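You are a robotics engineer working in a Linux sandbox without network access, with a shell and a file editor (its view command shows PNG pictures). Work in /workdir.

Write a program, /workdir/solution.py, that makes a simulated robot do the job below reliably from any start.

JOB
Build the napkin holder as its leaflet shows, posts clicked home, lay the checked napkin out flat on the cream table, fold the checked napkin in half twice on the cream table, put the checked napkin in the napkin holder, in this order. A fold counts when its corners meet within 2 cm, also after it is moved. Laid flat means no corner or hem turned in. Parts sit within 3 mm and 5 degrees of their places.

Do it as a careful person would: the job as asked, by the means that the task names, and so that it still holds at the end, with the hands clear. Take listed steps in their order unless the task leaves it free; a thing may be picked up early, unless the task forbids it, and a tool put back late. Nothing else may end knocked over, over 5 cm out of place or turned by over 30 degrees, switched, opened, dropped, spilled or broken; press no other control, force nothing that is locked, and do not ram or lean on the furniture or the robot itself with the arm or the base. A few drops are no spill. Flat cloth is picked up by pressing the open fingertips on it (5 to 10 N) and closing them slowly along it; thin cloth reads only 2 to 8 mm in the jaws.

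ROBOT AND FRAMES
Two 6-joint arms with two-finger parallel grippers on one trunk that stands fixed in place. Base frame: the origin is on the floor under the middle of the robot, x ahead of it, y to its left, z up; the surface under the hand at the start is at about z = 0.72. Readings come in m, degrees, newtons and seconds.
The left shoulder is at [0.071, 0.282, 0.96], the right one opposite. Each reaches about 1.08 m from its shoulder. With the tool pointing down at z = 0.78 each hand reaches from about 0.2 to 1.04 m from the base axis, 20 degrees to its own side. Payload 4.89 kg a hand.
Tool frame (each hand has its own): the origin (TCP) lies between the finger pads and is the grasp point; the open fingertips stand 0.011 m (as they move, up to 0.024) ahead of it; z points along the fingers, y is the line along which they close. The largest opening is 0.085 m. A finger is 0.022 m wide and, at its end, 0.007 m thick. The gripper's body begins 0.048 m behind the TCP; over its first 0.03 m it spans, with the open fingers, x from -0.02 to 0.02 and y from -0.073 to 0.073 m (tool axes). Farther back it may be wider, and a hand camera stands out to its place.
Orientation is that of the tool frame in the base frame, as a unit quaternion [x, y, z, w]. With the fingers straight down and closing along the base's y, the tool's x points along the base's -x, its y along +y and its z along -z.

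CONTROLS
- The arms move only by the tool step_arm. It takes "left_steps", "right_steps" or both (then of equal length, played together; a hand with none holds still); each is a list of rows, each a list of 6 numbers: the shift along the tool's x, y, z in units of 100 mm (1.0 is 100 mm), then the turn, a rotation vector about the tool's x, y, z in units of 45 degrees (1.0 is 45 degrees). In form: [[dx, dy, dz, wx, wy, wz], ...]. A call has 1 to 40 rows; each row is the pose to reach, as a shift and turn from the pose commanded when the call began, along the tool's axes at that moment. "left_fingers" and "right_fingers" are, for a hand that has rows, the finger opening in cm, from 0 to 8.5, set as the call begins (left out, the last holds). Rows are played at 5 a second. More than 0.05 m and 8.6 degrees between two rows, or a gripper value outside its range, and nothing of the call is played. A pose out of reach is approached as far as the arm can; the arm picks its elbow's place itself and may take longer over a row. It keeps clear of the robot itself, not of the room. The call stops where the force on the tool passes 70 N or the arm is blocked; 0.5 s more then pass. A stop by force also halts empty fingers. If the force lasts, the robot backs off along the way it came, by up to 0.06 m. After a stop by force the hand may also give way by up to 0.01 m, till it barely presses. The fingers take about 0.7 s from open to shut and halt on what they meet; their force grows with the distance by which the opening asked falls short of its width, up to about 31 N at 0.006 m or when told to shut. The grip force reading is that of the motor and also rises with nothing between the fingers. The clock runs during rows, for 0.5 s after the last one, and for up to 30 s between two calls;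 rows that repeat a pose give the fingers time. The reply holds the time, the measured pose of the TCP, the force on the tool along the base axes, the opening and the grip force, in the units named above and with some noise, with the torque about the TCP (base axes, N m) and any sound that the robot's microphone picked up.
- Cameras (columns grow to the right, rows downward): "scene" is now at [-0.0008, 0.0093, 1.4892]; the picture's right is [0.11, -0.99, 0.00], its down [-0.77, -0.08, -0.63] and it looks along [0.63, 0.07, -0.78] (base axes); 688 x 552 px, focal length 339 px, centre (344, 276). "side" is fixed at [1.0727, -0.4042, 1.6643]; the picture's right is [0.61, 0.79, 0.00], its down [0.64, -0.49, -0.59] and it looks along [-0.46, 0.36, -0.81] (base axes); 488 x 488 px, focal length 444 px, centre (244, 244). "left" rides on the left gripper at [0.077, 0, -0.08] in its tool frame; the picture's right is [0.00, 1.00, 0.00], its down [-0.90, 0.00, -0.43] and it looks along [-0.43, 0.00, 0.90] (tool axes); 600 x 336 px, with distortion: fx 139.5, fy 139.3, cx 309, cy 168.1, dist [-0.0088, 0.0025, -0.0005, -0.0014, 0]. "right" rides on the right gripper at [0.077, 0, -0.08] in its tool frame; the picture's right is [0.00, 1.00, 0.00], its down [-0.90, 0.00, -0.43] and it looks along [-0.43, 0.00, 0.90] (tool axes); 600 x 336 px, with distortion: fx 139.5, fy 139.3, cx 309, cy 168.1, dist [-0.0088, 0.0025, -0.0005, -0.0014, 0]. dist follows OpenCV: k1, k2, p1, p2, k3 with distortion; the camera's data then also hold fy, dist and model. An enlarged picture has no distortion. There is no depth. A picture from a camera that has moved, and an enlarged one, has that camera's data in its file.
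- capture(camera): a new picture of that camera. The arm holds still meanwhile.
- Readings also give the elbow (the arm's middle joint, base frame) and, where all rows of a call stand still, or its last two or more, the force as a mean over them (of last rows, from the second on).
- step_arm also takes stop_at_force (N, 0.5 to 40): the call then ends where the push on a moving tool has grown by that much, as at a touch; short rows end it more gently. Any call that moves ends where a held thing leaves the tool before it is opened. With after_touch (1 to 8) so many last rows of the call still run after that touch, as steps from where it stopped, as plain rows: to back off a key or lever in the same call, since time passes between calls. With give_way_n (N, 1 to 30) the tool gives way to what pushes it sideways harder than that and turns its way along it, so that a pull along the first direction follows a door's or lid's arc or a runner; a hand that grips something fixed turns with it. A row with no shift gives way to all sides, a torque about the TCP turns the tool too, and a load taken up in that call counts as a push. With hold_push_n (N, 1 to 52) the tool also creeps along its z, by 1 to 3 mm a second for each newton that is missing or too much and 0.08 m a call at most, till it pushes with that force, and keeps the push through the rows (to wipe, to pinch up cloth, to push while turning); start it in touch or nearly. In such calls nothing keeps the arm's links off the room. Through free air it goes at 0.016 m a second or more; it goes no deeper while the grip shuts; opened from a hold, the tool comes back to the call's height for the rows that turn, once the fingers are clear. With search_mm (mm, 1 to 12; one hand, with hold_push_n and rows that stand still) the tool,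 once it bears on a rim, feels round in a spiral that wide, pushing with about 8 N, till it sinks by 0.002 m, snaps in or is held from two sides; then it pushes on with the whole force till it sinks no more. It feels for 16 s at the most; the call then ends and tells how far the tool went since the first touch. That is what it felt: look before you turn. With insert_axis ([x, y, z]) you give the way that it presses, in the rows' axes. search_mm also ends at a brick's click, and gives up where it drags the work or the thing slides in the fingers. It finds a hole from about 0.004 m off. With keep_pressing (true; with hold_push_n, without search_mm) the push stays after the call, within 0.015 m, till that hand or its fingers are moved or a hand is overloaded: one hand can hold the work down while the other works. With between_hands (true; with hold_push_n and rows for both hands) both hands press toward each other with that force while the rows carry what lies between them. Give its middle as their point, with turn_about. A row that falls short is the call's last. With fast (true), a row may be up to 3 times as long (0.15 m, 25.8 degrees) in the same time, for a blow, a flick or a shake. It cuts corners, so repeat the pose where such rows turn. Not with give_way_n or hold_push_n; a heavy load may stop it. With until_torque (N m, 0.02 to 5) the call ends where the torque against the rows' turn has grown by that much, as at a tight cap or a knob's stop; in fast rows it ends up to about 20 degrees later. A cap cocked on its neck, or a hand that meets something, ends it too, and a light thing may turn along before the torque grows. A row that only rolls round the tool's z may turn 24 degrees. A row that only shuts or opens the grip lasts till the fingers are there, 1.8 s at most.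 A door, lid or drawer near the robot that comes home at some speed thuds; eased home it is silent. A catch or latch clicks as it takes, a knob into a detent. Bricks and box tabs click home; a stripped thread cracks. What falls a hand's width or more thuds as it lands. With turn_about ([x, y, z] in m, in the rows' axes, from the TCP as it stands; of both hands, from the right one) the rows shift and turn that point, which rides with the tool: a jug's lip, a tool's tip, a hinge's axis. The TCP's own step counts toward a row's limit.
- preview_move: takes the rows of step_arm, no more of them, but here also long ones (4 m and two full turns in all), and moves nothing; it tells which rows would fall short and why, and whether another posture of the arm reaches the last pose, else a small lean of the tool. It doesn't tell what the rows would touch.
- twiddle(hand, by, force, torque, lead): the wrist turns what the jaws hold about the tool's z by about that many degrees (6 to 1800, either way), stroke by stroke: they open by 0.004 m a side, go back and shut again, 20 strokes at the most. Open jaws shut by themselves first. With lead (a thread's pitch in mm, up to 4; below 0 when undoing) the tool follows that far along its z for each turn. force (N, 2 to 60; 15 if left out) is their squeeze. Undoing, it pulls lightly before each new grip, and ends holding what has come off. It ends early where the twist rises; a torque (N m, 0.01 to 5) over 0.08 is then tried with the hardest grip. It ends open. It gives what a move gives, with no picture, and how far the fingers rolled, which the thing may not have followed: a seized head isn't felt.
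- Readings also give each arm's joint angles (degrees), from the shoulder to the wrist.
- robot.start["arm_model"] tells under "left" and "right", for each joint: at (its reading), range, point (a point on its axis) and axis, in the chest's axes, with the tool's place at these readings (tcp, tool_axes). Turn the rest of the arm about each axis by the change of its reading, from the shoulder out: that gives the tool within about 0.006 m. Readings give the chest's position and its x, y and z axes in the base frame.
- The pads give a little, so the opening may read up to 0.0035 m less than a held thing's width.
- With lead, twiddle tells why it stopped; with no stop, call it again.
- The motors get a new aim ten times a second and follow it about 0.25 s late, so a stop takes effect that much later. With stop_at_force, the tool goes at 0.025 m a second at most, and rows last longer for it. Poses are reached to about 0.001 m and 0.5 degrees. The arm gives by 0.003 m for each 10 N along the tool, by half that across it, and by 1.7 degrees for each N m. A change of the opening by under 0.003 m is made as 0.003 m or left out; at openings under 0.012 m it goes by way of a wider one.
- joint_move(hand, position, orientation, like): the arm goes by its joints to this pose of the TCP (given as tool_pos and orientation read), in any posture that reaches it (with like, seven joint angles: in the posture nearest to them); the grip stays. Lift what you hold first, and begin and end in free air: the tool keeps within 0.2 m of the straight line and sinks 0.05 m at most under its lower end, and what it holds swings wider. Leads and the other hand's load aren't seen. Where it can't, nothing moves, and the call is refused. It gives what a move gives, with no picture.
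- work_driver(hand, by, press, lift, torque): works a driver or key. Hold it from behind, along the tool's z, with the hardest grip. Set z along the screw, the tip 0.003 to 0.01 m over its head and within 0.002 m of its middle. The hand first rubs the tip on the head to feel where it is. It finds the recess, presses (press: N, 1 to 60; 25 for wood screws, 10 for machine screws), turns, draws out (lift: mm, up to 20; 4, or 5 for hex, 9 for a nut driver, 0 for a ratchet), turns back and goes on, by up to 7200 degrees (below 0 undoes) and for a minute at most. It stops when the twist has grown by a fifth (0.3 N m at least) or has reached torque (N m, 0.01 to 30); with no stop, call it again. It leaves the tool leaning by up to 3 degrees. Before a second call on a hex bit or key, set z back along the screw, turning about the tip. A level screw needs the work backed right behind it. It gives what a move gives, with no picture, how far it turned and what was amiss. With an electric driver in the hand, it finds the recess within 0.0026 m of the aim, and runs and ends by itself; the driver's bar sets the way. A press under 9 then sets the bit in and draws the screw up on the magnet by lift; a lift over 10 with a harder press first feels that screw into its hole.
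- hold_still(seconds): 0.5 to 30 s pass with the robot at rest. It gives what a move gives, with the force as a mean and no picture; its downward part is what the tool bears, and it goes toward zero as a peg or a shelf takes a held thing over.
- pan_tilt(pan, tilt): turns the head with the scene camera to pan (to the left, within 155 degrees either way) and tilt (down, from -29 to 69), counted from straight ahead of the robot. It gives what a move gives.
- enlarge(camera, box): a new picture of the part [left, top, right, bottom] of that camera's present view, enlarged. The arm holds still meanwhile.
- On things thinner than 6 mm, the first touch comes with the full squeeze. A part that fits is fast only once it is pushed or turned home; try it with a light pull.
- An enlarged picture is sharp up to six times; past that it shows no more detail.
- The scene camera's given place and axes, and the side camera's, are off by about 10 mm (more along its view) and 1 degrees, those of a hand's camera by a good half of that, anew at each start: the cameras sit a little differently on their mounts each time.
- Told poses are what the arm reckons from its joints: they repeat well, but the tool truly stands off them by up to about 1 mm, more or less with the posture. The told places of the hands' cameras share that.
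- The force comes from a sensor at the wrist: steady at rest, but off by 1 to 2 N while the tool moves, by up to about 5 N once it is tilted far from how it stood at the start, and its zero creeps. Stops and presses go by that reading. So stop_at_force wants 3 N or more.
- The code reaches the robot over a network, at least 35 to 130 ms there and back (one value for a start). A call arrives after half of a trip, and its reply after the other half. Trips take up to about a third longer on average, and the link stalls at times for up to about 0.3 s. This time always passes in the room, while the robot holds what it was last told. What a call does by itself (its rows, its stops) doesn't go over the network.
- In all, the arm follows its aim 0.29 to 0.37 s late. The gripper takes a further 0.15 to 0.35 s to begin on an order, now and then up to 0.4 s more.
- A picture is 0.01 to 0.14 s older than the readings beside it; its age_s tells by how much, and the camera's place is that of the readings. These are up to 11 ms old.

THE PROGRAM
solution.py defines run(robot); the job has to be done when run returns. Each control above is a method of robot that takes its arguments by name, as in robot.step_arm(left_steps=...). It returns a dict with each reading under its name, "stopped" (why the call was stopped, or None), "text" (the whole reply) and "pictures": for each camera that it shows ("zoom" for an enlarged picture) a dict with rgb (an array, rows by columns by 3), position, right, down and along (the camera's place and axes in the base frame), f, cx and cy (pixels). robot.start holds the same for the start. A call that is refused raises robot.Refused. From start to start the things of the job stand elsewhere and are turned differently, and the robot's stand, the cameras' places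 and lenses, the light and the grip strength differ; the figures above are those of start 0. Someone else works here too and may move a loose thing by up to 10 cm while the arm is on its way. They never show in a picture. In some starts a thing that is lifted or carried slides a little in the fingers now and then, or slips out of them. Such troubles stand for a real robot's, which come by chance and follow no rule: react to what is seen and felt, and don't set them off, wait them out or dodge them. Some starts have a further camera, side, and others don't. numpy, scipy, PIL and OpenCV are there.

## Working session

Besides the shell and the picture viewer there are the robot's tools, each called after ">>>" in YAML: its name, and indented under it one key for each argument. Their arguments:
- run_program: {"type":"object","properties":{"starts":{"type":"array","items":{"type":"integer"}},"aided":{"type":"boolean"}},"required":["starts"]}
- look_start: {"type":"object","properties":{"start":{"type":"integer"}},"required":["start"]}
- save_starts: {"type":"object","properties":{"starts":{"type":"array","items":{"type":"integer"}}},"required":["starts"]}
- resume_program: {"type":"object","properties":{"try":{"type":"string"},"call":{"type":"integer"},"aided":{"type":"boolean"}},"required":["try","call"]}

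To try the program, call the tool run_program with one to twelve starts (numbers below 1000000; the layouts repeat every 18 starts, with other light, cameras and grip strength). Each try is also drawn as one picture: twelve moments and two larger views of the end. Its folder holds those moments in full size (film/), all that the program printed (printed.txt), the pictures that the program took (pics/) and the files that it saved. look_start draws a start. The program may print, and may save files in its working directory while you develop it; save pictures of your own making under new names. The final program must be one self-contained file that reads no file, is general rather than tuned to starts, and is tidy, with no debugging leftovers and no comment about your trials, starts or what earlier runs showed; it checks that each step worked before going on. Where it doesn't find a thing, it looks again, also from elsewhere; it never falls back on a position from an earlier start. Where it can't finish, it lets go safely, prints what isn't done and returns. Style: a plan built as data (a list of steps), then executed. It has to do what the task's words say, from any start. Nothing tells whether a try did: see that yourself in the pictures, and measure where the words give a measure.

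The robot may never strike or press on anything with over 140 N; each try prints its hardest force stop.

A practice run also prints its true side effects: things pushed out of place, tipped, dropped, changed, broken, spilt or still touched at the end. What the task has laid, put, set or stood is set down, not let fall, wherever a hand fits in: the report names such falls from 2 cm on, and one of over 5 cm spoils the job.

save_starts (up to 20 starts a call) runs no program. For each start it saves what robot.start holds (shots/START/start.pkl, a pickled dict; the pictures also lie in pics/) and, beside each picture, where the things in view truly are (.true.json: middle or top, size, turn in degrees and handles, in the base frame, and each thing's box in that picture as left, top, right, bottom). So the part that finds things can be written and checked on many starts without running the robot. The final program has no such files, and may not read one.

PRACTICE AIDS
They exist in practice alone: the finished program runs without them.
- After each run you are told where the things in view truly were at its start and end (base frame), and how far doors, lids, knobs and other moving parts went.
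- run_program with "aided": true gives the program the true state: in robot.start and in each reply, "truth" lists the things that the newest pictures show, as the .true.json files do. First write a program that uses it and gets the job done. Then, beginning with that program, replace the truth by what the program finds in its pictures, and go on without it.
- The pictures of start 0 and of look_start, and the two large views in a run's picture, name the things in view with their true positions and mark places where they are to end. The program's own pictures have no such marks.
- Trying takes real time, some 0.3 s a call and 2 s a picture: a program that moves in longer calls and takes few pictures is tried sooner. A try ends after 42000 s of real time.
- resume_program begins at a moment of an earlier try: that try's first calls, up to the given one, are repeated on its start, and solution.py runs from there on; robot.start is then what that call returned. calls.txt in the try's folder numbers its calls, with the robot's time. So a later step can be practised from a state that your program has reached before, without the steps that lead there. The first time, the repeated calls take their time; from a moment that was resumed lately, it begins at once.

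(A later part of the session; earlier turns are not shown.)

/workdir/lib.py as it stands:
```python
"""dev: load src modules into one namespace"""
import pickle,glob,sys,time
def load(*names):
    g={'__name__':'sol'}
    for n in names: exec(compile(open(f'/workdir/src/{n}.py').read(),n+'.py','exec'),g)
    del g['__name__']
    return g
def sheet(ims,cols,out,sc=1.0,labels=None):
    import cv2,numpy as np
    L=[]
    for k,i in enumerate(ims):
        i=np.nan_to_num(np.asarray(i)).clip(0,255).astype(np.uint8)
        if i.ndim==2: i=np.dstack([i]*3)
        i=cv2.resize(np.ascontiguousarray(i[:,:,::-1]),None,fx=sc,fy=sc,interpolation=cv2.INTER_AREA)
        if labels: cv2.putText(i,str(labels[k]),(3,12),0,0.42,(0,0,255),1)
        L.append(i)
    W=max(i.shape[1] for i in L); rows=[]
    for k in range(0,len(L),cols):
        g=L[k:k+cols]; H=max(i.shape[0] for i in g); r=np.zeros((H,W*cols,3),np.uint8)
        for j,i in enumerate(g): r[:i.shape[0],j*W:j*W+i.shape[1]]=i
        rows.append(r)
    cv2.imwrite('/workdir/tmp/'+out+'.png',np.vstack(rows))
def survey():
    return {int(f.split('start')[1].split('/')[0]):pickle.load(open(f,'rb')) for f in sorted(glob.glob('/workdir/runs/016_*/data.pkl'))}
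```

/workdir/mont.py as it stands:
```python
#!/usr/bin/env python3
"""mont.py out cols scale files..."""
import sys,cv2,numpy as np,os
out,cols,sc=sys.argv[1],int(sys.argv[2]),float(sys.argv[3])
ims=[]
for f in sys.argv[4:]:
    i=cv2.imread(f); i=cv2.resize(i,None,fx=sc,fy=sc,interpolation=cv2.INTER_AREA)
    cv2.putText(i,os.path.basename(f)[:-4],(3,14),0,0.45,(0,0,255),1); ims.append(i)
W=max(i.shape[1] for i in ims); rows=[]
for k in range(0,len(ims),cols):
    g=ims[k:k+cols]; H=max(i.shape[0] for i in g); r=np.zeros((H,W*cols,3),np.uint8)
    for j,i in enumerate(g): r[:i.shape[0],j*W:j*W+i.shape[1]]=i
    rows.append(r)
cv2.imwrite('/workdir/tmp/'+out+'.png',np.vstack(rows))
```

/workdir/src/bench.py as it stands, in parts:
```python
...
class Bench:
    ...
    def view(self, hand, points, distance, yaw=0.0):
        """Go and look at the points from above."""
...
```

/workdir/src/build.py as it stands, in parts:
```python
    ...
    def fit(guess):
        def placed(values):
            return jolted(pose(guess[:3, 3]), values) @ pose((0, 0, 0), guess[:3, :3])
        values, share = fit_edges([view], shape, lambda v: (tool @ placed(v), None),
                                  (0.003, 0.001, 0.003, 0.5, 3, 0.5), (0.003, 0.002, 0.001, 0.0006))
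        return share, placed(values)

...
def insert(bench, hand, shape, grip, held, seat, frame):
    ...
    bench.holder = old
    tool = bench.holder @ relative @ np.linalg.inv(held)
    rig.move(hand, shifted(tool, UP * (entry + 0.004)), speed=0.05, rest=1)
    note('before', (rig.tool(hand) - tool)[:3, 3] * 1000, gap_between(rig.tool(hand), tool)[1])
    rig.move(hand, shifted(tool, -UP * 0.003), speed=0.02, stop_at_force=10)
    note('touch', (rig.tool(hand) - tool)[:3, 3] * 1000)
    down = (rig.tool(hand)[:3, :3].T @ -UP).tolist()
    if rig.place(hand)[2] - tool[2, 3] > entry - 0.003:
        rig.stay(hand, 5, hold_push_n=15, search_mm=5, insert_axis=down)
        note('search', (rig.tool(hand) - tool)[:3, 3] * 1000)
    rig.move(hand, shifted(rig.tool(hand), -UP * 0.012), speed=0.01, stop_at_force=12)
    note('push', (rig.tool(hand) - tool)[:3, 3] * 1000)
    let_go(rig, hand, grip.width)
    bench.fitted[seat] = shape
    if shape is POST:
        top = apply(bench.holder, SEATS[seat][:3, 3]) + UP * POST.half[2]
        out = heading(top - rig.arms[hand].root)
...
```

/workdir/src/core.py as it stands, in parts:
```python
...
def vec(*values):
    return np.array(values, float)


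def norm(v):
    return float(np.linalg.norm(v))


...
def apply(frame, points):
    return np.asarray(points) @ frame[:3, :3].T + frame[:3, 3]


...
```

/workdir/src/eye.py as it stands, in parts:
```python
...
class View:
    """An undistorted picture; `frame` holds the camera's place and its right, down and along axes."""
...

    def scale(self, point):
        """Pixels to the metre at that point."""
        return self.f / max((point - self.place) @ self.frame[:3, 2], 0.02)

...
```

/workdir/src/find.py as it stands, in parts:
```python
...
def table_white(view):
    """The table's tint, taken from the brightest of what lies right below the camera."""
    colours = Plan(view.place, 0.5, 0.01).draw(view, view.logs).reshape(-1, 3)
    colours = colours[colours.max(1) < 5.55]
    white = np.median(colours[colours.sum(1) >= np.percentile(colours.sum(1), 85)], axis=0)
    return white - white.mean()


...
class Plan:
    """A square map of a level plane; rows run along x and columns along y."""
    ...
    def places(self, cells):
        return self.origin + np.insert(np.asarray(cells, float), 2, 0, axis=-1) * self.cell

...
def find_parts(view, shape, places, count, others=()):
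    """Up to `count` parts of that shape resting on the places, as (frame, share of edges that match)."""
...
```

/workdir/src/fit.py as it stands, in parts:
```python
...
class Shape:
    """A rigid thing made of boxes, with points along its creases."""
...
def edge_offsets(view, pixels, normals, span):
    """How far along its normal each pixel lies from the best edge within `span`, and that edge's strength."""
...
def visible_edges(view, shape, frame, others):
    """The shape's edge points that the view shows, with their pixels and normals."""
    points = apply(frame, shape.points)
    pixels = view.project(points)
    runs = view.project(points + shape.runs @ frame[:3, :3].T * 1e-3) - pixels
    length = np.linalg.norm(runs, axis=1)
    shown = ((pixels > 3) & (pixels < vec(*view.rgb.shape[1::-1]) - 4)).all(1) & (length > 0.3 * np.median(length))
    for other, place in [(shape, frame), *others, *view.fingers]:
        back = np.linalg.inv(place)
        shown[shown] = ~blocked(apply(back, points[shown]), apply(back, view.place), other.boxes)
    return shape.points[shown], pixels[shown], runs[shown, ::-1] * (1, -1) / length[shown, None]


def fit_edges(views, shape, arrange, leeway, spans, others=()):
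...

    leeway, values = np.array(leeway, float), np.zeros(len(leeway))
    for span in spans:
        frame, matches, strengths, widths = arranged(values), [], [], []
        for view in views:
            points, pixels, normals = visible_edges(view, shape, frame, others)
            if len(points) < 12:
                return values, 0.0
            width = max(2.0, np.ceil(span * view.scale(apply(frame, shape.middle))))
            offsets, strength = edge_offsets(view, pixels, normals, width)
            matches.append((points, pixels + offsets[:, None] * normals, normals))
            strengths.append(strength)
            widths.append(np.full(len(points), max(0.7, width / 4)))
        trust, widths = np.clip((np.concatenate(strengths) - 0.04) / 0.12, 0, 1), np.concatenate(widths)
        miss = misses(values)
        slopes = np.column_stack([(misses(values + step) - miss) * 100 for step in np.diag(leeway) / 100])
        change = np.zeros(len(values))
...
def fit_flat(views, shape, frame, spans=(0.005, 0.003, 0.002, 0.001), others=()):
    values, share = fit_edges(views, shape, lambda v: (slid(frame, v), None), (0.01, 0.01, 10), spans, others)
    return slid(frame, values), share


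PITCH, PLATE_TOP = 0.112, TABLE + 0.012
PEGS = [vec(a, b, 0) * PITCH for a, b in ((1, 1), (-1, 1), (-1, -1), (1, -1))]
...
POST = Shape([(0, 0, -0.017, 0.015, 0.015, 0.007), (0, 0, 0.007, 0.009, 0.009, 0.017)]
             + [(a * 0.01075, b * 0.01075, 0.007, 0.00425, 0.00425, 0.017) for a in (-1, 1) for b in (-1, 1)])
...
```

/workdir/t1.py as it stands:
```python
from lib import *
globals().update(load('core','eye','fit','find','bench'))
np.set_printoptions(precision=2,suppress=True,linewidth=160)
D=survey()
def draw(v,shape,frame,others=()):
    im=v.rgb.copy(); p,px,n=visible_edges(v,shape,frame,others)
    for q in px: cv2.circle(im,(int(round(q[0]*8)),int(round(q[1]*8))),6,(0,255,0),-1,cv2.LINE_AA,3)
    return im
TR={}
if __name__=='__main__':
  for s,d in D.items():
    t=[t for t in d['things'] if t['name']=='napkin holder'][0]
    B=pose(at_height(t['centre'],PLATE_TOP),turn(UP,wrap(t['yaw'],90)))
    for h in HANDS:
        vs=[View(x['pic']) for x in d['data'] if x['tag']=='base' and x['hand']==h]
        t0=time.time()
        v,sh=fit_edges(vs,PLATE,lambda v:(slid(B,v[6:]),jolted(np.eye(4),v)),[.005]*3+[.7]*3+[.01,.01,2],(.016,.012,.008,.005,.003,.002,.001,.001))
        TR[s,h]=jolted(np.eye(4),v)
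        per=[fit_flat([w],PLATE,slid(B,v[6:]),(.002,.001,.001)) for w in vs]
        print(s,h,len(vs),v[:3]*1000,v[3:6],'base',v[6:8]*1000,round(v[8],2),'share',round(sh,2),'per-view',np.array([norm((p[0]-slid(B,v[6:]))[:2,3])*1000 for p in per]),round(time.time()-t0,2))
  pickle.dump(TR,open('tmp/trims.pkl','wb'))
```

>>> run_program:
  starts: [3,11,14]

```text
start 3: the program ran to its end; ended at 351 s after 198 calls; force stops 0; side effects: none; picture: runs/017_start3/film.png
truly, at the start (base frame, m): oak slat middle [0.52, 0.038, 0.736], turned -88.0 degrees; oak slat middle [0.467, -0.04, 0.736], turned -101.0 degrees; oak slat middle [0.723, -0.295, 0.736], turned -153.0 degrees; oak slat middle [0.69, -0.176, 0.736], turned -1.0 degrees; grooved post middle [0.613, -0.126, 0.735], turned -56.0 degrees; grooved post middle [0.585, -0.239, 0.735], turned 72.0 degrees; grooved post middle [0.498, -0.293, 0.735], turned -146.0 degrees; grooved post middle [0.499, -0.213, 0.735], turned 42.0 degrees; checked napkin middle [0.726, 0.487, 0.744], its own corners [[0.68, 0.533, 0.721], [0.73, 0.402, 0.727], [0.808, 0.537, 0.731], [0.717, 0.624, 0.721]], 21% lying open; cream table top [0.785, -0.27, 0.72], turned -90.0 degrees; napkin holder top [0.69, 0.045, 0.732], turned -90.0 degrees; napkin holder middle [0.69, 0.045, 0.73], turned -90.0 degrees
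truly, at the end (base frame, m): oak slat middle [0.683, -0.076, 0.773], turned 0.0 degrees; oak slat middle [0.689, 0.155, 0.76], turned 180.0 degrees; oak slat middle [0.58, 0.042, 0.772], turned 90.0 degrees; oak slat middle [0.8, 0.038, 0.772], turned 90.0 degrees; grooved post middle [0.58, -0.065, 0.756], turned -1.0 degrees; grooved post middle [0.58, 0.155, 0.756], turned 180.0 degrees; grooved post middle [0.8, -0.065, 0.756], turned -180.0 degrees; grooved post middle [0.8, 0.155, 0.756], turned 180.0 degrees; checked napkin middle [0.726, 0.487, 0.744], its own corners [[0.68, 0.533, 0.721], [0.73, 0.402, 0.727], [0.808, 0.537, 0.731], [0.717, 0.624, 0.721]], 21% lying open; cream table top [0.785, -0.27, 0.72], turned -90.0 degrees; napkin holder top [0.69, 0.045, 0.732], turned -90.0 degrees; brass hinge middle [0.572, 0.86, 0.769], turned -90.0 degrees; napkin holder leaflet middle [0.936, -0.062, 0.853], turned -89.0 degrees; napkin holder middle [0.69, 0.045, 0.73], turned -90.0 degrees; brass hinge middle [0.572, 0.94, 0.769], turned -90.0 degrees; locking peg middle [0.628, 0.86, 0.751], turned -90.0 degrees

start 11: the program ran to its end; ended at 340 s after 196 calls; force stops 0; side effects: none; picture: runs/017_start11/film.png
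truly, at the start (base frame, m): oak slat middle [0.658, -0.175, 0.736], turned -89.0 degrees; oak slat middle [0.62, -0.31, 0.736], turned -91.0 degrees; oak slat middle [0.843, -0.386, 0.736], turned 10.0 degrees; oak slat middle [0.838, -0.555, 0.736], turned -152.0 degrees; grooved post middle [0.665, -0.618, 0.735], turned -56.0 degrees; grooved post middle [0.702, -0.53, 0.735], turned 2.0 degrees; grooved post middle [0.791, -0.447, 0.744], turned -85.0 degrees; grooved post middle [0.692, -0.428, 0.735], turned 23.0 degrees; checked napkin middle [0.856, 0.144, 0.743], its own corners [[0.797, 0.176, 0.723], [0.845, 0.055, 0.723], [0.957, 0.051, 0.721], [0.863, 0.279, 0.721]], 25% lying open; cream table top [0.935, -0.52, 0.72], turned -90.0 degrees; napkin holder top [0.84, -0.205, 0.732], turned -90.0 degrees
truly, at the end (base frame, m): oak slat middle [0.84, -0.298, 0.762], turned 0.0 degrees; oak slat middle [0.847, -0.095, 0.772], turned 0.0 degrees; oak slat middle [0.731, -0.212, 0.752], turned -90.0 degrees; oak slat middle [0.955, -0.212, 0.773], turned -90.0 degrees; grooved post middle [0.95, -0.315, 0.756], turned 180.0 degrees; grooved post middle [0.73, -0.095, 0.756], turned 179.0 degrees; grooved post middle [0.95, -0.095, 0.756], turned -180.0 degrees; grooved post middle [0.725, -0.372, 0.735], turned 79.0 degrees; checked napkin middle [0.856, 0.144, 0.743], its own corners [[0.797, 0.176, 0.723], [0.845, 0.055, 0.723], [0.957, 0.051, 0.721], [0.863, 0.279, 0.721]], 25% lying open; cream table top [0.935, -0.52, 0.72], turned -90.0 degrees; napkin holder top [0.84, -0.205, 0.732], turned -90.0 degrees; napkin holder middle [0.84, -0.205, 0.73], turned -90.0 degrees

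start 14: the program ran to its end; ended at 236 s after 133 calls; force stops 0; side effects: none; picture: runs/017_start14/film.png
truly, at the start (base frame, m): oak slat middle [0.44, -0.432, 0.736], turned -89.0 degrees; oak slat middle [0.396, -0.439, 0.736], turned -95.0 degrees; oak slat middle [0.568, -0.67, 0.736], turned -180.0 degrees; oak slat middle [0.652, -0.802, 0.736], turned -26.0 degrees; grooved post middle [0.495, -0.866, 0.735], turned -134.0 degrees; grooved post middle [0.382, -0.745, 0.735], turned 87.0 degrees; grooved post middle [0.414, -0.668, 0.735], turned -66.0 degrees; grooved post middle [0.49, -0.771, 0.735], turned 56.0 degrees; checked napkin middle [0.57, -0.096, 0.745], its own corners [[0.505, -0.086, 0.723], [0.595, -0.186, 0.726], [0.684, -0.106, 0.721], [0.544, 0.03, 0.722]], 24% lying open; cream table top [0.685, -0.77, 0.72], turned -90.0 degrees; napkin holder top [0.59, -0.455, 0.732], turned -90.0 degrees; shutter rail middle [0.625, 0.36, 0.816], turned -90.0 degrees
truly, at the end (base frame, m): oak slat middle [0.589, -0.568, 0.748], turned 0.0 degrees; oak slat middle [0.588, -0.345, 0.748], turned 0.0 degrees; oak slat middle [0.703, -0.456, 0.748], turned 90.0 degrees; oak slat middle [0.479, -0.453, 0.748], turned -90.0 degrees; grooved post middle [0.495, -0.866, 0.735], turned -134.0 degrees; grooved post middle [0.382, -0.745, 0.735], turned 87.0 degrees; grooved post middle [0.414, -0.668, 0.735], turned -66.0 degrees; grooved post middle [0.49, -0.771, 0.735], turned 56.0 degrees; checked napkin middle [0.57, -0.096, 0.745], its own corners [[0.505, -0.086, 0.723], [0.595, -0.186, 0.726], [0.684, -0.106, 0.721], [0.544, 0.03, 0.722]], 24% lying open; cream table top [0.685, -0.77, 0.72], turned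 -90.0 degrees; napkin holder top [0.59, -0.455, 0.732], turned -90.0 degrees; louvre middle [0.495, 1.008, 0.809], turned -90.0 degrees; napkin holder middle [0.59, -0.455, 0.73], turned -90.0 degrees; louvre middle [0.495, 1.06, 0.809], turned -90.0 degrees; napkin holder leaflet middle [0.897, -0.614, 0.853], turned -95.0 degrees
('post', 0) the part is no longer where it was
('post', 0) the part is no longer where it was
('post', 3) the part is no longer where it was
('post', 3) the part is no longer where it was
('post', 1) the part is no longer where it was
('post', 1) the part is no longer where it was
('post', 2) the part is no longer where it was
('post', 2) the part is no longer where it was
```

```bash
cd /workdir
cat > lg.py <<'E'
#!/usr/bin/env python3
"""lg.py run [from [to]] : compact log"""
import sys,re
L=open(f'/workdir/runs/{sys.argv[1]}/log.txt').read().split('\n')
a=int(sys.argv[2]) if len(sys.argv)>2 else 0; b=int(sys.argv[3]) if len(sys.argv)>3 else 9999
n=0; out=[]
for l in L:
    if l.startswith('#'):
        n=int(l[1:].split()[0])
        if not a<=n<=b: continue
        tail=re.split(r'g=[\d.]+',l)[-1].strip() if ' g=' in l else ''
        if tail or 'hold_push' in l or 'stop_at' in l or len(sys.argv)>4:
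            m=re.findall(r'\| (\w) (\[.*?\]) F(\[.*?\]) o=([\d.]+)',l)
            out.append(f'\n#{n} '+' '.join(f'{h}{p.replace(" ","")}F{f.replace(" ","")}o{o}' for h,p,f,o in m)+' '+tail[:170])
    elif a<=n<=b and l.strip():
        t=re.sub(r'(\.\d)\d+(?=[ \]])',r'\1',l[6:]) if not l[6:].startswith(('stock','table')) else l[6:]
        out.append((' ' if t.startswith('pic ') else f'\n {n}: ')+re.sub(r' +',' ',t.replace('pic ','@').split(' ')[0] if t.startswith('pic ') else t))
print(''.join(out))
E
chmod +x lg.py; ./lg.py 017_start3 0 75; ./lg.py 017_start11 60 105 | cut -c1-200;  ./lg.py 017_start14 20 35; python3 - <<'E'
import json
for s in (3,4):
    print([ (t['name'],t['size']) for t in json.load(open(f'/workdir/shots/{s}/pics/000_scene.true.json'))['things'] if 'holder' in t['name'] or 'slat' in t['name']])
E
```

```text
 13: calib left 4 [ -7.1 -0.4 5.4 662.0 -308.5 293.2 -14.4 -1.9 3010.7] 0.8546788692474365
 22: calib right 4 [ 0.9 0.4 -0.7 271.7 352.6 46.8 -0.2 2.0 -178.6] 0.7606750130653381
 25: table [[ 0.4275 -0.8554 0.72 ]
 25: 325 -0.8 0.7 ]
 25: 325 0.7 0.7 ]
 25: 275 0.7 0.7 ]] heap (array([0.7 , 0.5071, 0.7 ]), array([0.0825, 0.1025, 0.0 ]))
 27: holder [ 1.7 -0.4] 0.2 0.82 @1 @2
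 27: stock 0 [[0.469, -0.038, 0.736], [0.724, -0.298, 0.736], [0.691, -0.178, 0.736], [0.522, 0.039, 0.736], [0.497, -0.293, 0.735], [0.498, -0.213, 0.735], [0.585, -0.24, 0.735], [0.615, -0.127, 0.735]]
 27: leg ('post', 0) 1.6 True right [(45, -24), (45, 0)] @3
 29: pick right 3.5 179.7 0.82
 29: leg ('post', 0) 1.6 True right [(45, -17), (45, 0)] @4
 31: pick right 2.8 0.1 0.92
#33 r[0.5132,-0.2185,0.7479]F[0.1,-1.4,0.7]o0.0416 
 36: held [ 0.7 -0.2 0.1] [-0.0 0.6 0.0] 0.82 @5
 38: held [-0.8 -0.2 2.6] [-0.0 0.6 0.0] 0.76 @6
 39: holder [0. 0.] 0.0 0.0 @7
 41: held [-0.6 -0.3 0.6 ] [-0.0 0.3 0.0] 0.74 @8
 42: holder [0. 0.] 0.0 0.0 @9
 43: before [ 0.5 -0.3 13.9] 0.31330665603036634
#44 r[0.7915,0.1564,0.7803]F[-0.8,1.0,0.8]o0.03 stopped in row 5 (right hand): the force on the tool changed by as much as was asked; the commanded pose now lies on the row's line, as far along as the tool got
 44: touch [ 0.7 -0.0 9.7]
#45 r[0.7878,0.1547,0.7712]F[-0.8,1.1,2.9]o0.03 the right tool went since the first touch: [-0.003, -0.0014, -0.0089] / stopped in row 5 (right hand): it sank and bears again, or is held from two sides; the commanded p
 45: search [-2.9 -1.7 0.6]
#46 r[0.7879,0.155,0.7712]F[-2.5,0.7,2.1]o0.03 stopped in row 6 (right hand): the force on the tool changed by as much as was asked; the commanded pose now lies on the row's line, as far along as the tool got
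 46: push [-2.8 -1.4 0.6]
#50 r[0.8023,0.1518,0.8074]F[-0.9,0.2,2.4]o0.0 stopped in row 7 (right hand): the force on the tool changed by as much as was asked; the commanded pose now lies on the row's line, as far along as the tool got
 50: press touch [0.2 0.1 1.3]
#51 r[0.8022,0.1515,0.8061]F[-6.0,-2.9,32.1]o0.0 heard: snap
 51: press [ 0.1 -0.1 0.0]
 52: leg ('post', 3) 1.9 True right [(45, 156), (45, 0)] @10
 54: pick right 3.0 0.4 0.91
#56 r[0.4873,-0.2859,0.7475]F[-1.0,0.6,0.0]o0.0407 
 59: held [ 0.6 -1.6 -0.1] [-0.0 0.5 -0.0] 0.75 @11
 61: held [-1.3 0.1 -0.6] [-0.1 0.9 0.1] 0.67 @12
 62: holder [2.4 1.7] 0.9 0.4 @13
 64: held [-1.4 0.4 1.3] [-0.1 -0.1 0.1] 0.84 @14
 65: holder [ 0.0 -0.1 ] 1.2 0.9 @15
 66: before [-0.3 0.0 13.0] 0.6096789297806907
#67 r[0.7906,-0.0675,0.7779]F[-0.4,1.1,0.5]o0.03 stopped in row 4 (right hand): the force on the tool changed by as much as was asked; the commanded pose now lies on the row's line, as far along as the tool got
 67: touch [-0.2 -0.2 9.8]
#68 r[0.7876,-0.0649,0.7673]F[-0.2,1.3,0.9]o0.03 the right tool went since the first touch: [-0.0029, 0.0026, -0.0105] / heard: snap / stopped in row 5 (right hand): it sank and bears again, or is held from two sides; t
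 68: search [-3.2 2.3 -0.7]
#69 r[0.7876,-0.0649,0.7673]F[-0.7,1.0,1.1]o0.03 stopped in row 5 (right hand): the force on the tool changed by as much as was asked; the commanded pose now lies on the row's line, as far along as the tool got
 69: push [-3.2 2.3 -0.7]
#73 r[0.8058,-0.0686,0.8042]F[-0.7,0.5,1.6]o0.0 stopped in row 8 (right hand): the force on the tool changed by as much as was asked; the commanded pose now lies on the row's line, as far along as the tool got
 73: press touch [ 0.1 -0.0 0.2 ]
#74 r[0.806,-0.0685,0.8041]F[-9.5,-3.3,37.5]o0.0 
 74: press [0.3 0.0 0.1 ]
 75: leg ('post', 1) 2.0 True right [(45, 12), (45, 0)]

 61: held [ 1.3 -1.7 1.2] [ 0.0 0.5 -0.1] 0.62 @12
 62: holder [-1.8 -0.9] -0.0 0.83 @13
 64: held [-0.1 -0.7 -0.1] [ 0.0 0.1 -0.1] 0.67 @14
 65: holder [-0.1 -1.2] 2.1 1.0 @15
 66: before [ 0.7 -0.3 12.6] 0.2612164072539439
#67 r[0.938,-0.3179,0.7797]F[-1.6,0.6,-0.8]o0.03 stopped in row 4 (right hand): the force on the tool changed by as much as was asked; the commanded pose now lies on the row's line, as far along as th
 67: touch [ 0.5 -0.3 9.2]
#68 r[0.9366,-0.3144,0.7695]F[-0.6,0.2,1.3]o0.03 the right tool went since the first touch: [-0.0013, 0.0034, -0.0101] / heard: snap / stopped in row 5 (right hand): it sank and bears again, or is hel
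 68: search [-0.8 3.1 -0.9]
#69 r[0.9366,-0.3144,0.7693]F[-0.6,0.4,0.0]o0.03 stopped in row 6 (right hand): the force on the tool changed by as much as was asked; the commanded pose now lies on the row's line, as far along as th
 69: push [-0.8 3.1 -1.1]
#73 r[0.9504,-0.3197,0.804]F[0.1,0.6,0.8]o0.0 stopped in row 8 (right hand): the force on the tool changed by as much as was asked; the commanded pose now lies on the row's line, as far along as the t
 73: press touch [ 0.0 -0.0 0. ]
#74 r[0.9505,-0.32,0.8038]F[-8.0,-0.1,34.0]o0.0 
 74: press [ 0.1 -0.3 -0.2 ]
 75: leg ('post', 1) 1.6 True right [(45, -56), (45, 0)] @16
 77: pick right 2.0 0.2 0.93
#79 r[0.7092,-0.5435,0.7474]F[2.1,1.9,-0.1]o0.0409 
 82: held [ 0.0 -1.2 0.2] [-0.2 0.2 0.1 ] 0.91 @17
 84: held [ 0.3 -0.7 1.5 ] [ 0.0 -0.7 -0.1] 0.72 @18
 85: holder [ 1.9 -0.7] -0.4 0.53 @19
 87: held [-0.5 -0.4 0.5] [-0.1 1.2 0.0] 0.96 @20
 88: holder [2.4 1.2] 0.8 0.81 @21
 89: before [-0.2 0.0 13.5] 0.33455646711831577
#90 r[0.714,-0.0942,0.7796]F[-1.2,0.6,0.0]o0.03 stopped in row 4 (right hand): the force on the tool changed by as much as was asked; the commanded pose now lies on the row's line, as far along as the
 90: touch [-0.0 -0.3 9.1]
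#91 r[0.7173,-0.0941,0.771]F[-1.7,1.2,0.7]o0.03 the right tool went since the first touch: [0.0033, -0.0002, -0.0085] / stopped in row 5 (right hand): it sank and bears again, or is held from two side
 91: search [ 3.2 -0.2 0.5]
#92 r[0.7173,-0.0941,0.7709]F[-1.3,0.7,0.8]o0.03 stopped in row 5 (right hand): the force on the tool changed by as much as was asked; the commanded pose now lies on the row's line, as far along as th
 92: push [ 3.2 -0.2 0.4]
#96 r[0.7285,-0.096,0.8052]F[0.6,0.7,0.4]o0.0 stopped in row 7 (right hand): the force on the tool changed by as much as was asked; the commanded pose now lies on the row's line, as far along as the t
 96: press touch [0.1 0.4 1.2 ]
#97 r[0.7288,-0.0958,0.804]F[-1.9,0.3,2.6]o0.0 heard: snap / stopped in row 11 (right hand): the force on the tool changed by as much as was asked; the commanded pose now lies on the row's line, as fa
 97: press [0.4 0.6 0. ]
 98: leg ('post', 2) 2.3 True right [(45, -34), (45, 90)] @22
 100: pick right 0.9 0.3 0.89
#102 r[0.7032,-0.4371,0.7475]F[2.3,2.3,0.5]o0.0412 
 105: held [ 0.3 -1.9 0.3] [-0.1 0.1 -0.0] 0.86 @23

 22: calib right 4 [ 1.5 0.7 0.1 127.3 204.0 43.7 -0.6 1.3 -192.8] 0.7933575510978699
 25: table [[ 0.3358 -1.3569 0.72 ]
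 25: 308 -1.3 0.7 ]
 25: 308 0.2 0.7 ]
 25: 358 0.2 0.7 ]] heap (array([ 0.5983, -0.0944, 0.7 ]), array([0.0775, 0.0925, 0.0 ]))
 27: holder [ 0.0 -2.4] 0.1 0.78 @1 @2
 27: stock 0 [[0.568, -0.673, 0.736], [0.652, -0.805, 0.736], [0.398, -0.442, 0.736], [0.44, -0.435, 0.736], [0.495, -0.87, 0.735], [0.489, -0.775, 0.735], [0.414, -0.671, 0.735], [0.381, -0.748, 0.735]]
 27: leg ('post', 0) 1.6 True right [(45, -12), (45, 90)] @3
 29: TROUBLE the part is no longer where it was
 31: holder [0.6 1.3] -0.0 0.79 @4 @5
 31: stock 0 [[0.57, -0.672, 0.736], [0.399, -0.441, 0.736], [0.652, -0.804, 0.736], [0.442, -0.434, 0.736], [0.495, -0.869, 0.735], [0.415, -0.67, 0.735], [0.49, -0.774, 0.735], [0.382, -0.747, 0.735]]
 31: leg ('post', 0) 1.6 True right [(45, -12), (45, 90)] @6
 33: TROUBLE the part is no longer where it was
 35: holder [0.6 0.2] 0.0 0.79 @7 @8
 35: stock 0 [[0.568, -0.672, 0.736], [0.652, -0.804, 0.736], [0.443, -0.433, 0.736], [0.399, -0.44, 0.736], [0.495, -0.868, 0.735], [0.382, -0.747, 0.735], [0.49, -0.774, 0.735], [0.414, -0.671, 0.735]]
 35: leg ('post', 3) 1.6 True right [(45, -12), (45, 90)]
[('oak slat', [0.203, 0.012, 0.032]), ('oak slat', [0.203, 0.012, 0.032]), ('oak slat', [0.203, 0.012, 0.032]), ('oak slat', [0.203, 0.012, 0.032]), ('napkin holder', [0.204, 0.204]), ('napkin holder', [0.254, 0.254, 0.021])]
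[('oak slat', [0.203, 0.012, 0.032]), ('oak slat', [0.203, 0.012, 0.032]), ('oak slat', [0.203, 0.012, 0.032]), ('oak slat', [0.203, 0.012, 0.032]), ('napkin holder', [0.204, 0.204]), ('napkin holder', [0.254, 0.254, 0.021])]
```

```bash
cd /workdir; sed -i 's/PITCH, PLATE_TOP = 0.112/PITCH, PLATE_TOP = 0.11/' src/fit.py; python3 t1.py | cut -c1-150; R=runs/017_start3; ./mont.py a 3 0.8 runs/017_start14/d003_pick.jpg $R/d004_pick.jpg $R/d005_held.jpg $R/d007_holder.jpg $R/d008_held.jpg $R/d009_holder.jpg $R/d013_holder.jpg $R/d015_holder.jpg runs/017_start11/d019_holder.jpg; ./lg.py 017_start11 105 122 | cut -c1-200
```

```text
0 left 4 [-1.08 -1.03 -4.79] [ 0.36  0.04 -0.07] base [1.92 0.03] 0.3 share 0.9 per-view [0.02 0.1  0.07 0.22] 0.07
0 right 4 [ 4.46 -1.2  -2.13] [ 0.11  0.28 -0.04] base [0.36 1.52] 0.03 share 0.91 per-view [0.11 0.16 0.14 0.22] 0.07
11 left 4 [-1.3   4.73 -2.51] [ 0.15 -0.43  0.36] base [-1.    0.03] 0.0 share 0.91 per-view [0.19 0.38 0.13 0.6 ] 0.06
11 right 4 [  1.87  -1.73 -12.36] [ 0.2  -0.22  0.19] base [ 0.23 -1.82] 0.24 share 0.94 per-view [0.22 0.09 0.12 0.11] 0.06
13 left 4 [0.44 5.05 0.18] [ 0.17  0.36 -0.08] base [ 0.85 -0.17] 0.02 share 0.92 per-view [0.18 0.16 0.34 0.65] 0.06
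13 right 4 [ 1.47  0.85 -3.53] [-0.44 -0.64 -0.38] base [1.22 1.58] 0.28 share 0.91 per-view [0.07 0.12 0.29 0.68] 0.06
14 left 4 [-2.15  2.26  3.63] [ 0.18 -0.58  0.25] base [0.33 0.15] 0.1 share 0.91 per-view [0.47 0.17 0.28 0.41] 0.07
14 right 4 [0.06 0.15 0.25] [ 0.09  0.75 -0.51] base [ 1.62 -1.71] 0.48 share 0.89 per-view [0.63 0.39 0.34 0.07] 0.06
17 left 4 [  2.86  -0.78 -11.22] [-0.34 -0.01  0.17] base [-0.59 -1.6 ] -0.44 share 0.93 per-view [0.27 0.08 0.12 0.12] 0.07
17 right 4 [ 3.73 -0.03 -0.14] [0.1  0.43 0.27] base [ 1.53 -0.04] -0.26 share 0.89 per-view [0.27 0.15 0.14 0.09] 0.07
2 left 4 [-0.81  0.21 -9.69] [-0.    0.18 -0.27] base [ 0.03 -1.13] 0.16 share 0.63 per-view [0.68 0.44 0.3  0.26] 0.07
2 right 4 [-2.92  0.58  1.72] [ 0.    0.03 -0.01] base [1.54 0.35] 0.23 share 0.94 per-view [0.13 0.11 0.09 0.04] 0.07
7 left 4 [  2.15   4.18 -13.62] [-0.39  0.33  0.14] base [-0.58  0.97] -0.21 share 0.9 per-view [0.14 0.16 0.19 0.07] 0.07
7 right 4 [-3.08  2.52  9.12] [-0.41 -0.45 -0.03] base [-1.36  0.18] -0.49 share 0.92 per-view [0.43 0.21 0.22 0.02] 0.07
9 left 4 [-2.64 -0.93 -6.37] [-0.09 -0.14 -0.03] base [-0.48  0.5 ] -0.32 share 0.93 per-view [0.19 0.08 0.34 0.09] 0.08
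9 right 4 [-4.46 -0.92  2.73] [-0.17 -0.07 -0.24] base [-1.4   0.18] 0.15 share 0.92 per-view [0.13 0.04 0.15 0.62] 0.07

 105: held [ 0.3 -1.9 0.3] [-0.1 0.1 -0.0] 0.86 @23
 107: held [1.8 0.6 0.0] [0.0 0.7 0.0] 0.84 @24
 108: holder [1.4 2.2] 0.8 0.68 @25
 110: held [-0.2 0.5 -0.2] [-0.0 -0.1 0.0] 0.78 @26
 111: holder [-1.1 1.0] 0.6 0.53 @27
 112: before [-0.0 -0.0 12.6] 0.3523585859028802
#113 r[0.73,-0.3319,0.7793]F[1.2,1.7,0.6]o0.03 stopped in row 4 (right hand): the force on the tool changed by as much as was asked; the commanded pose now lies on the row's line, as far along as the 
 113: touch [ 0.0 -0.5 8.9]
#114 r[0.727,-0.3285,0.7764]F[-3.4,-2.4,8.8]o0.03 the right tool went since the first touch: [-0.0031, 0.0033, -0.0026]
 114: search [-2.9 2.8 6.0]
#115 r[0.7268,-0.3279,0.7764]F[1.2,1.6,1.1]o0.03 stopped in row 5 (right hand): the force on the tool changed by as much as was asked; the commanded pose now lies on the row's line, as far along as th
 115: push [-3.1 3.4 6.0]
#119 r[0.7306,-0.3194,0.7839]F[0.7,0.2,0.1]o0.0 
 119: press touch [ 0.0 0.4 -20.1 ]
#120 r[0.7307,-0.3203,0.7843]F[0.3,0.5,-0.3]o0.0 
 120: press [ 0.1 -0.4 -19.7 ]
 121: leg ('slat', 0) 1.2 True right [(0, -90), (0, 1)]
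```

View /workdir/tmp/a.png

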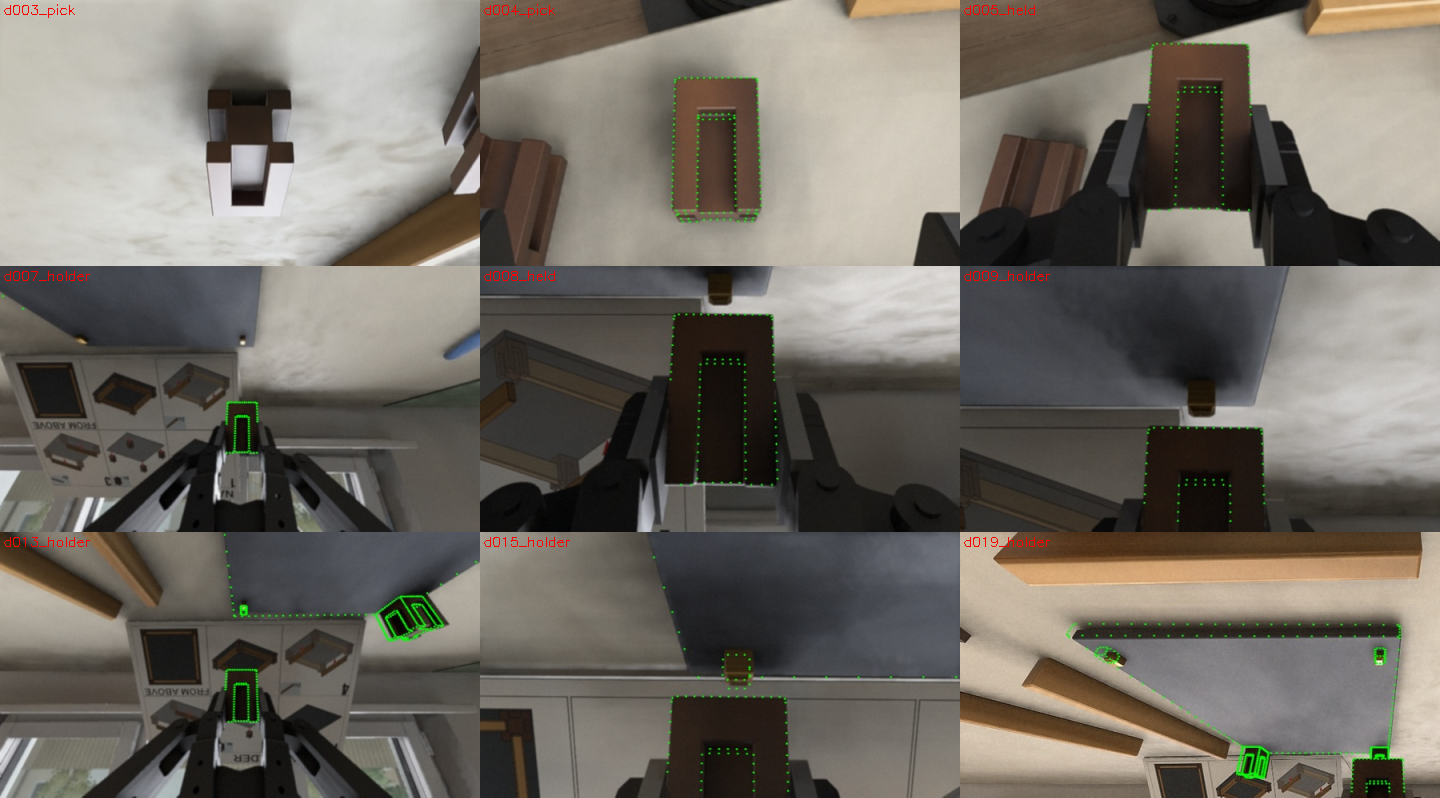

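```bash
cd /workdir; python3 - <<'E'
s=open('src/fit.py').read()
s=s.replace('''    length = np.linalg.norm(runs, axis=1)
    shown = ((pixels > 3) & (pixels < vec(*view.rgb.shape[1::-1]) - 4)).all(1) & (length > 0.3 * np.median(length))
''','''    length = np.linalg.norm(runs, axis=1)
    shown = ((pixels > 3) & (pixels < vec(*view.rgb.shape[1::-1]) - 4)).all(1) & (length > 3e-4 * view.scale(points))
''')
s=s.replace("width = max(2.0, np.ceil(span * view.scale(apply(frame, shape.middle))))","width = max(2.0, np.ceil(span * np.median(view.scale(apply(frame, points)))))")
open('src/fit.py','w').write(s)
s=open('src/eye.py').read()
s=s.replace('''    def scale(self, point):
        """Pixels to the metre at that point."""
        return self.f / max((point - self.place) @ self.frame[:3, 2], 0.02)''','''    def scale(self, points):
        """Pixels to the metre at these points."""
        return self.f / np.maximum((points - self.place) @ self.frame[:3, 2], 0.02)''')
open('src/eye.py','w').write(s)
E
cat > t6.py <<'E'
from t1 import *
TR=pickle.load(open('tmp/trims.pkl','rb'))
def post(w,d,h):
    p=(0.015-w)/2; m=(0.024-0.024+h)/2
    return Shape([(0,0,-0.024+h/2,.015,.015,h/2),(0,0,h/2,.015-d,.015-d,.024-h/2)]+[(a*(.015-p),b*(.015-p),h/2,p,p,.024-h/2) for a in(-1,1) for b in(-1,1)])
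S=[]
for s,d in D.items():
    v=View(d['data'][0]['pic']); W=table_white(v)
    for x in d['data']:
        if x['tag']=='post':
            w=View(x['pic'],TR[s,'right'],W); pl=Plan(x['thing']['centre'],.03,.002); P=pl.places(np.argwhere(np.ones((pl.count,)*2)))
            F=find_parts(w,POST,P,1)
            if F: S.append((w,F[0][0])); 
            print(s,[(((f[:2,3]-x['thing']['centre'][:2])*1000).round(1).tolist(),round(q,2)) for f,q in F],end=' ')
    print()
def score(sh):
    t=[]
    for w,f in S:
        f2,q=fit_flat([w],sh,f,(.002,.001,.0005))
        p,px,n=visible_edges(w,sh,f2,()); o,st=edge_offsets(w,px,n,4.)
        t.append(np.mean(np.minimum(st/.15,1)*np.exp(-(o/1.2)**2)))
    return np.mean(t)
for h in(.011,.0115,.012,.0125,.013): print('h',h,round(score(post(.0065,.007,h)),3))
for w in(.006,.0062,.0064,.0066,.0068,.007): print('w',w,round(score(post(w,.007,.012)),3))
for d in(.0055,.006,.0065,.007,.0075,.008): print('d',d,round(score(post(.0064,d,.012)),3))
E
python3 t6.py
```

```text
0 [([2.1, 2.3], 0.8)] 0 [([0.9, 0.4], 0.86)] 0 [([0.1, 0.7], 0.92)] 0 [([1.7, 2.2], 0.89)] 
11 [([1.5, -2.4], 0.95)] 11 [([1.1, -1.9], 0.92)] 11 [([0.4, -3.0], 0.84)] 11 [([1.2, -0.8], 0.83)] 
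13 [] 13 [([1.9, 2.0], 0.75)] 13 [([2.0, 2.3], 0.77)] 13 [([1.6, 0.9], 0.85)] 
14 [([1.7, -1.9], 0.86)] 14 [([2.1, -1.8], 0.86)] 14 [([1.9, -1.9], 0.88)] 14 [([1.6, -3.0], 0.85)] 
17 [([2.6, -0.1], 0.95)] 17 [([1.9, -0.1], 0.81)] 17 [([2.0, -0.7], 0.84)] 17 [([1.3, -0.0], 0.8)] 
2 [([2.3, 0.6], 0.87)] 2 [([2.6, 0.8], 0.92)] 2 [([0.5, 1.1], 0.92)] 2 [([1.9, 1.2], 0.92)] 
7 [([-2.3, -0.7], 0.88)] 7 [([-1.2, -0.5], 0.95)] 
9 [([-1.0, 0.9], 0.87)] 9 [([-0.2, 0.8], 0.83)] 9 [([-0.5, 0.2], 0.94)] 9 [([-2.4, 1.0], 0.8)] 
h 0.011 0.722
h 0.0115 0.736
h 0.012 0.746
h 0.0125 0.725
h 0.013 0.712
w 0.006 0.655
w 0.0062 0.686
w 0.0064 0.727
w 0.0066 0.751
w 0.0068 0.75
w 0.007 0.719
d 0.0055 0.702
d 0.006 0.709
d 0.0065 0.718
d 0.007 0.727
d 0.0075 0.717
d 0.008 0.711
```

```bash
cd /workdir; sed -i 's/tail=re.split(r.g=\[\\d.\]+.,l)\[-1\].strip() if . g=. in l else ../tail=(re.split(r"g=[\\d.]+",l)[-1].strip() if " g=" in l else "").replace("the force on the tool changed by as much as was asked","FORCE").split("; the commanded")[0].replace(" hand)",")").replace("tool went since the first touch","went")/' lg.py; ./lg.py 017_start3 121 160; R=runs/017_start3; ls $R | grep jpg | sed -n '27,40p' | tr '\n' ' '; ./mont.py a 3 0.8 $(ls $R/d*.jpg | sed -n '29,34p')
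```

```text
 121: leg ('slat', 0) 1.2 True right [(0, -101), (0, 179)] @28
 123: pick right 1.1 0.1 0.79
#125 r[0.4683,-0.0385,0.7504]F[-0.6,-0.1,1.3]o0.0231 
 128: held [ 0.2 -0.3 -0.0] [-0.0 0.0 0.0] 0.52 @29
 130: held [-0.3 0.1 -0.5] [0.0 0.6 0.1] 1.0 @30
 131: holder [-4.2 -1.2] 0.6 0.49 @31
 133: held [-0.5 -0.3 -0.5] [-0.0 0.8 0.0 ] 1.0 @32
 134: holder [ 0.1 -0.3 ] 0.1 0.47 @33
 135: before [-0.3 0.5 38.6] 0.21701255720971888
#136 r[0.6921,0.1501,0.8109]F[-0.1,-0.6,1.9]o0.012 stopped in row 5 (right): FORCE
 136: touch [-0.1 1.0 35.4]
#137 r[0.6922,0.1549,0.7733]F[1.4,0.4,2.0]o0.012 the right went: [0.0006, 0.0054, -0.0372] / stopped in row 5 (right): it sank and bears again, or is held from two sides
 137: search [-0.0 5.8 -2.1]
#138 r[0.6922,0.1549,0.7733]F[0.2,0.1,1.7]o0.012 stopped in row 5 (right): FORCE
 138: push [-0.0 5.8 -2.1]
 140: leg ('slat', 2) 1.2 True right [(0, -86), (0, 0)] @34
 142: pick right 0.1 1.8 0.97
#144 r[0.5216,0.0388,0.7505]F[-0.5,0.0,0.2]o0.0229 
 147: held [ 0.0 -0.3 0.2] [-0.0 -0.0 -0.0] 0.59 @35
 149: held [-0.0 0.0 0.1] [ 0.0 -0.2 0.0] 0.67 @36
 150: holder [-1.2 1.4] 0.3 0.39 @37
 152: held [-0.0 -0.0 -0.3] [-0.0 0.4 0.0] 0.73 @38
 153: holder [-0.7 1.5] 0.4 0.37 @39
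 154: before [ 0.5 -0.2 38.0] 0.515996639835567
#155 r[0.69,-0.0738,0.8105]F[-1.0,-0.4,1.7]o0.012 stopped in row 5 (right): FORCE
 155: touch [ 0.7 0.1 33.7]
#156 r[0.6824,-0.0763,0.7856]F[-1.0,-0.3,1.8]o0.012 the right went: [-0.0074, -0.0022, -0.0248] / stopped in row 5 (right): it sank and bears again, or is held from two sides
 156: search [-6.8 -2.3 8.8]
#157 r[0.6827,-0.0764,0.7856]F[-1.7,-0.2,2.6]o0.012 stopped in row 5 (right): FORCE
 157: push [-6.5 -2.4 8.8]
 159: leg ('slat', 3) 1.2 True right [(0, -2), (0, 90)]
d027_holder.jpg d028_pick.jpg d029_held.jpg d030_held.jpg d031_holder.jpg d032_held.jpg d033_holder.jpg d034_pick.jpg d035_held.jpg d036_held.jpg d037_holder.jpg d038_held.jpg d039_holder.jpg d040_pick.jpg 
```

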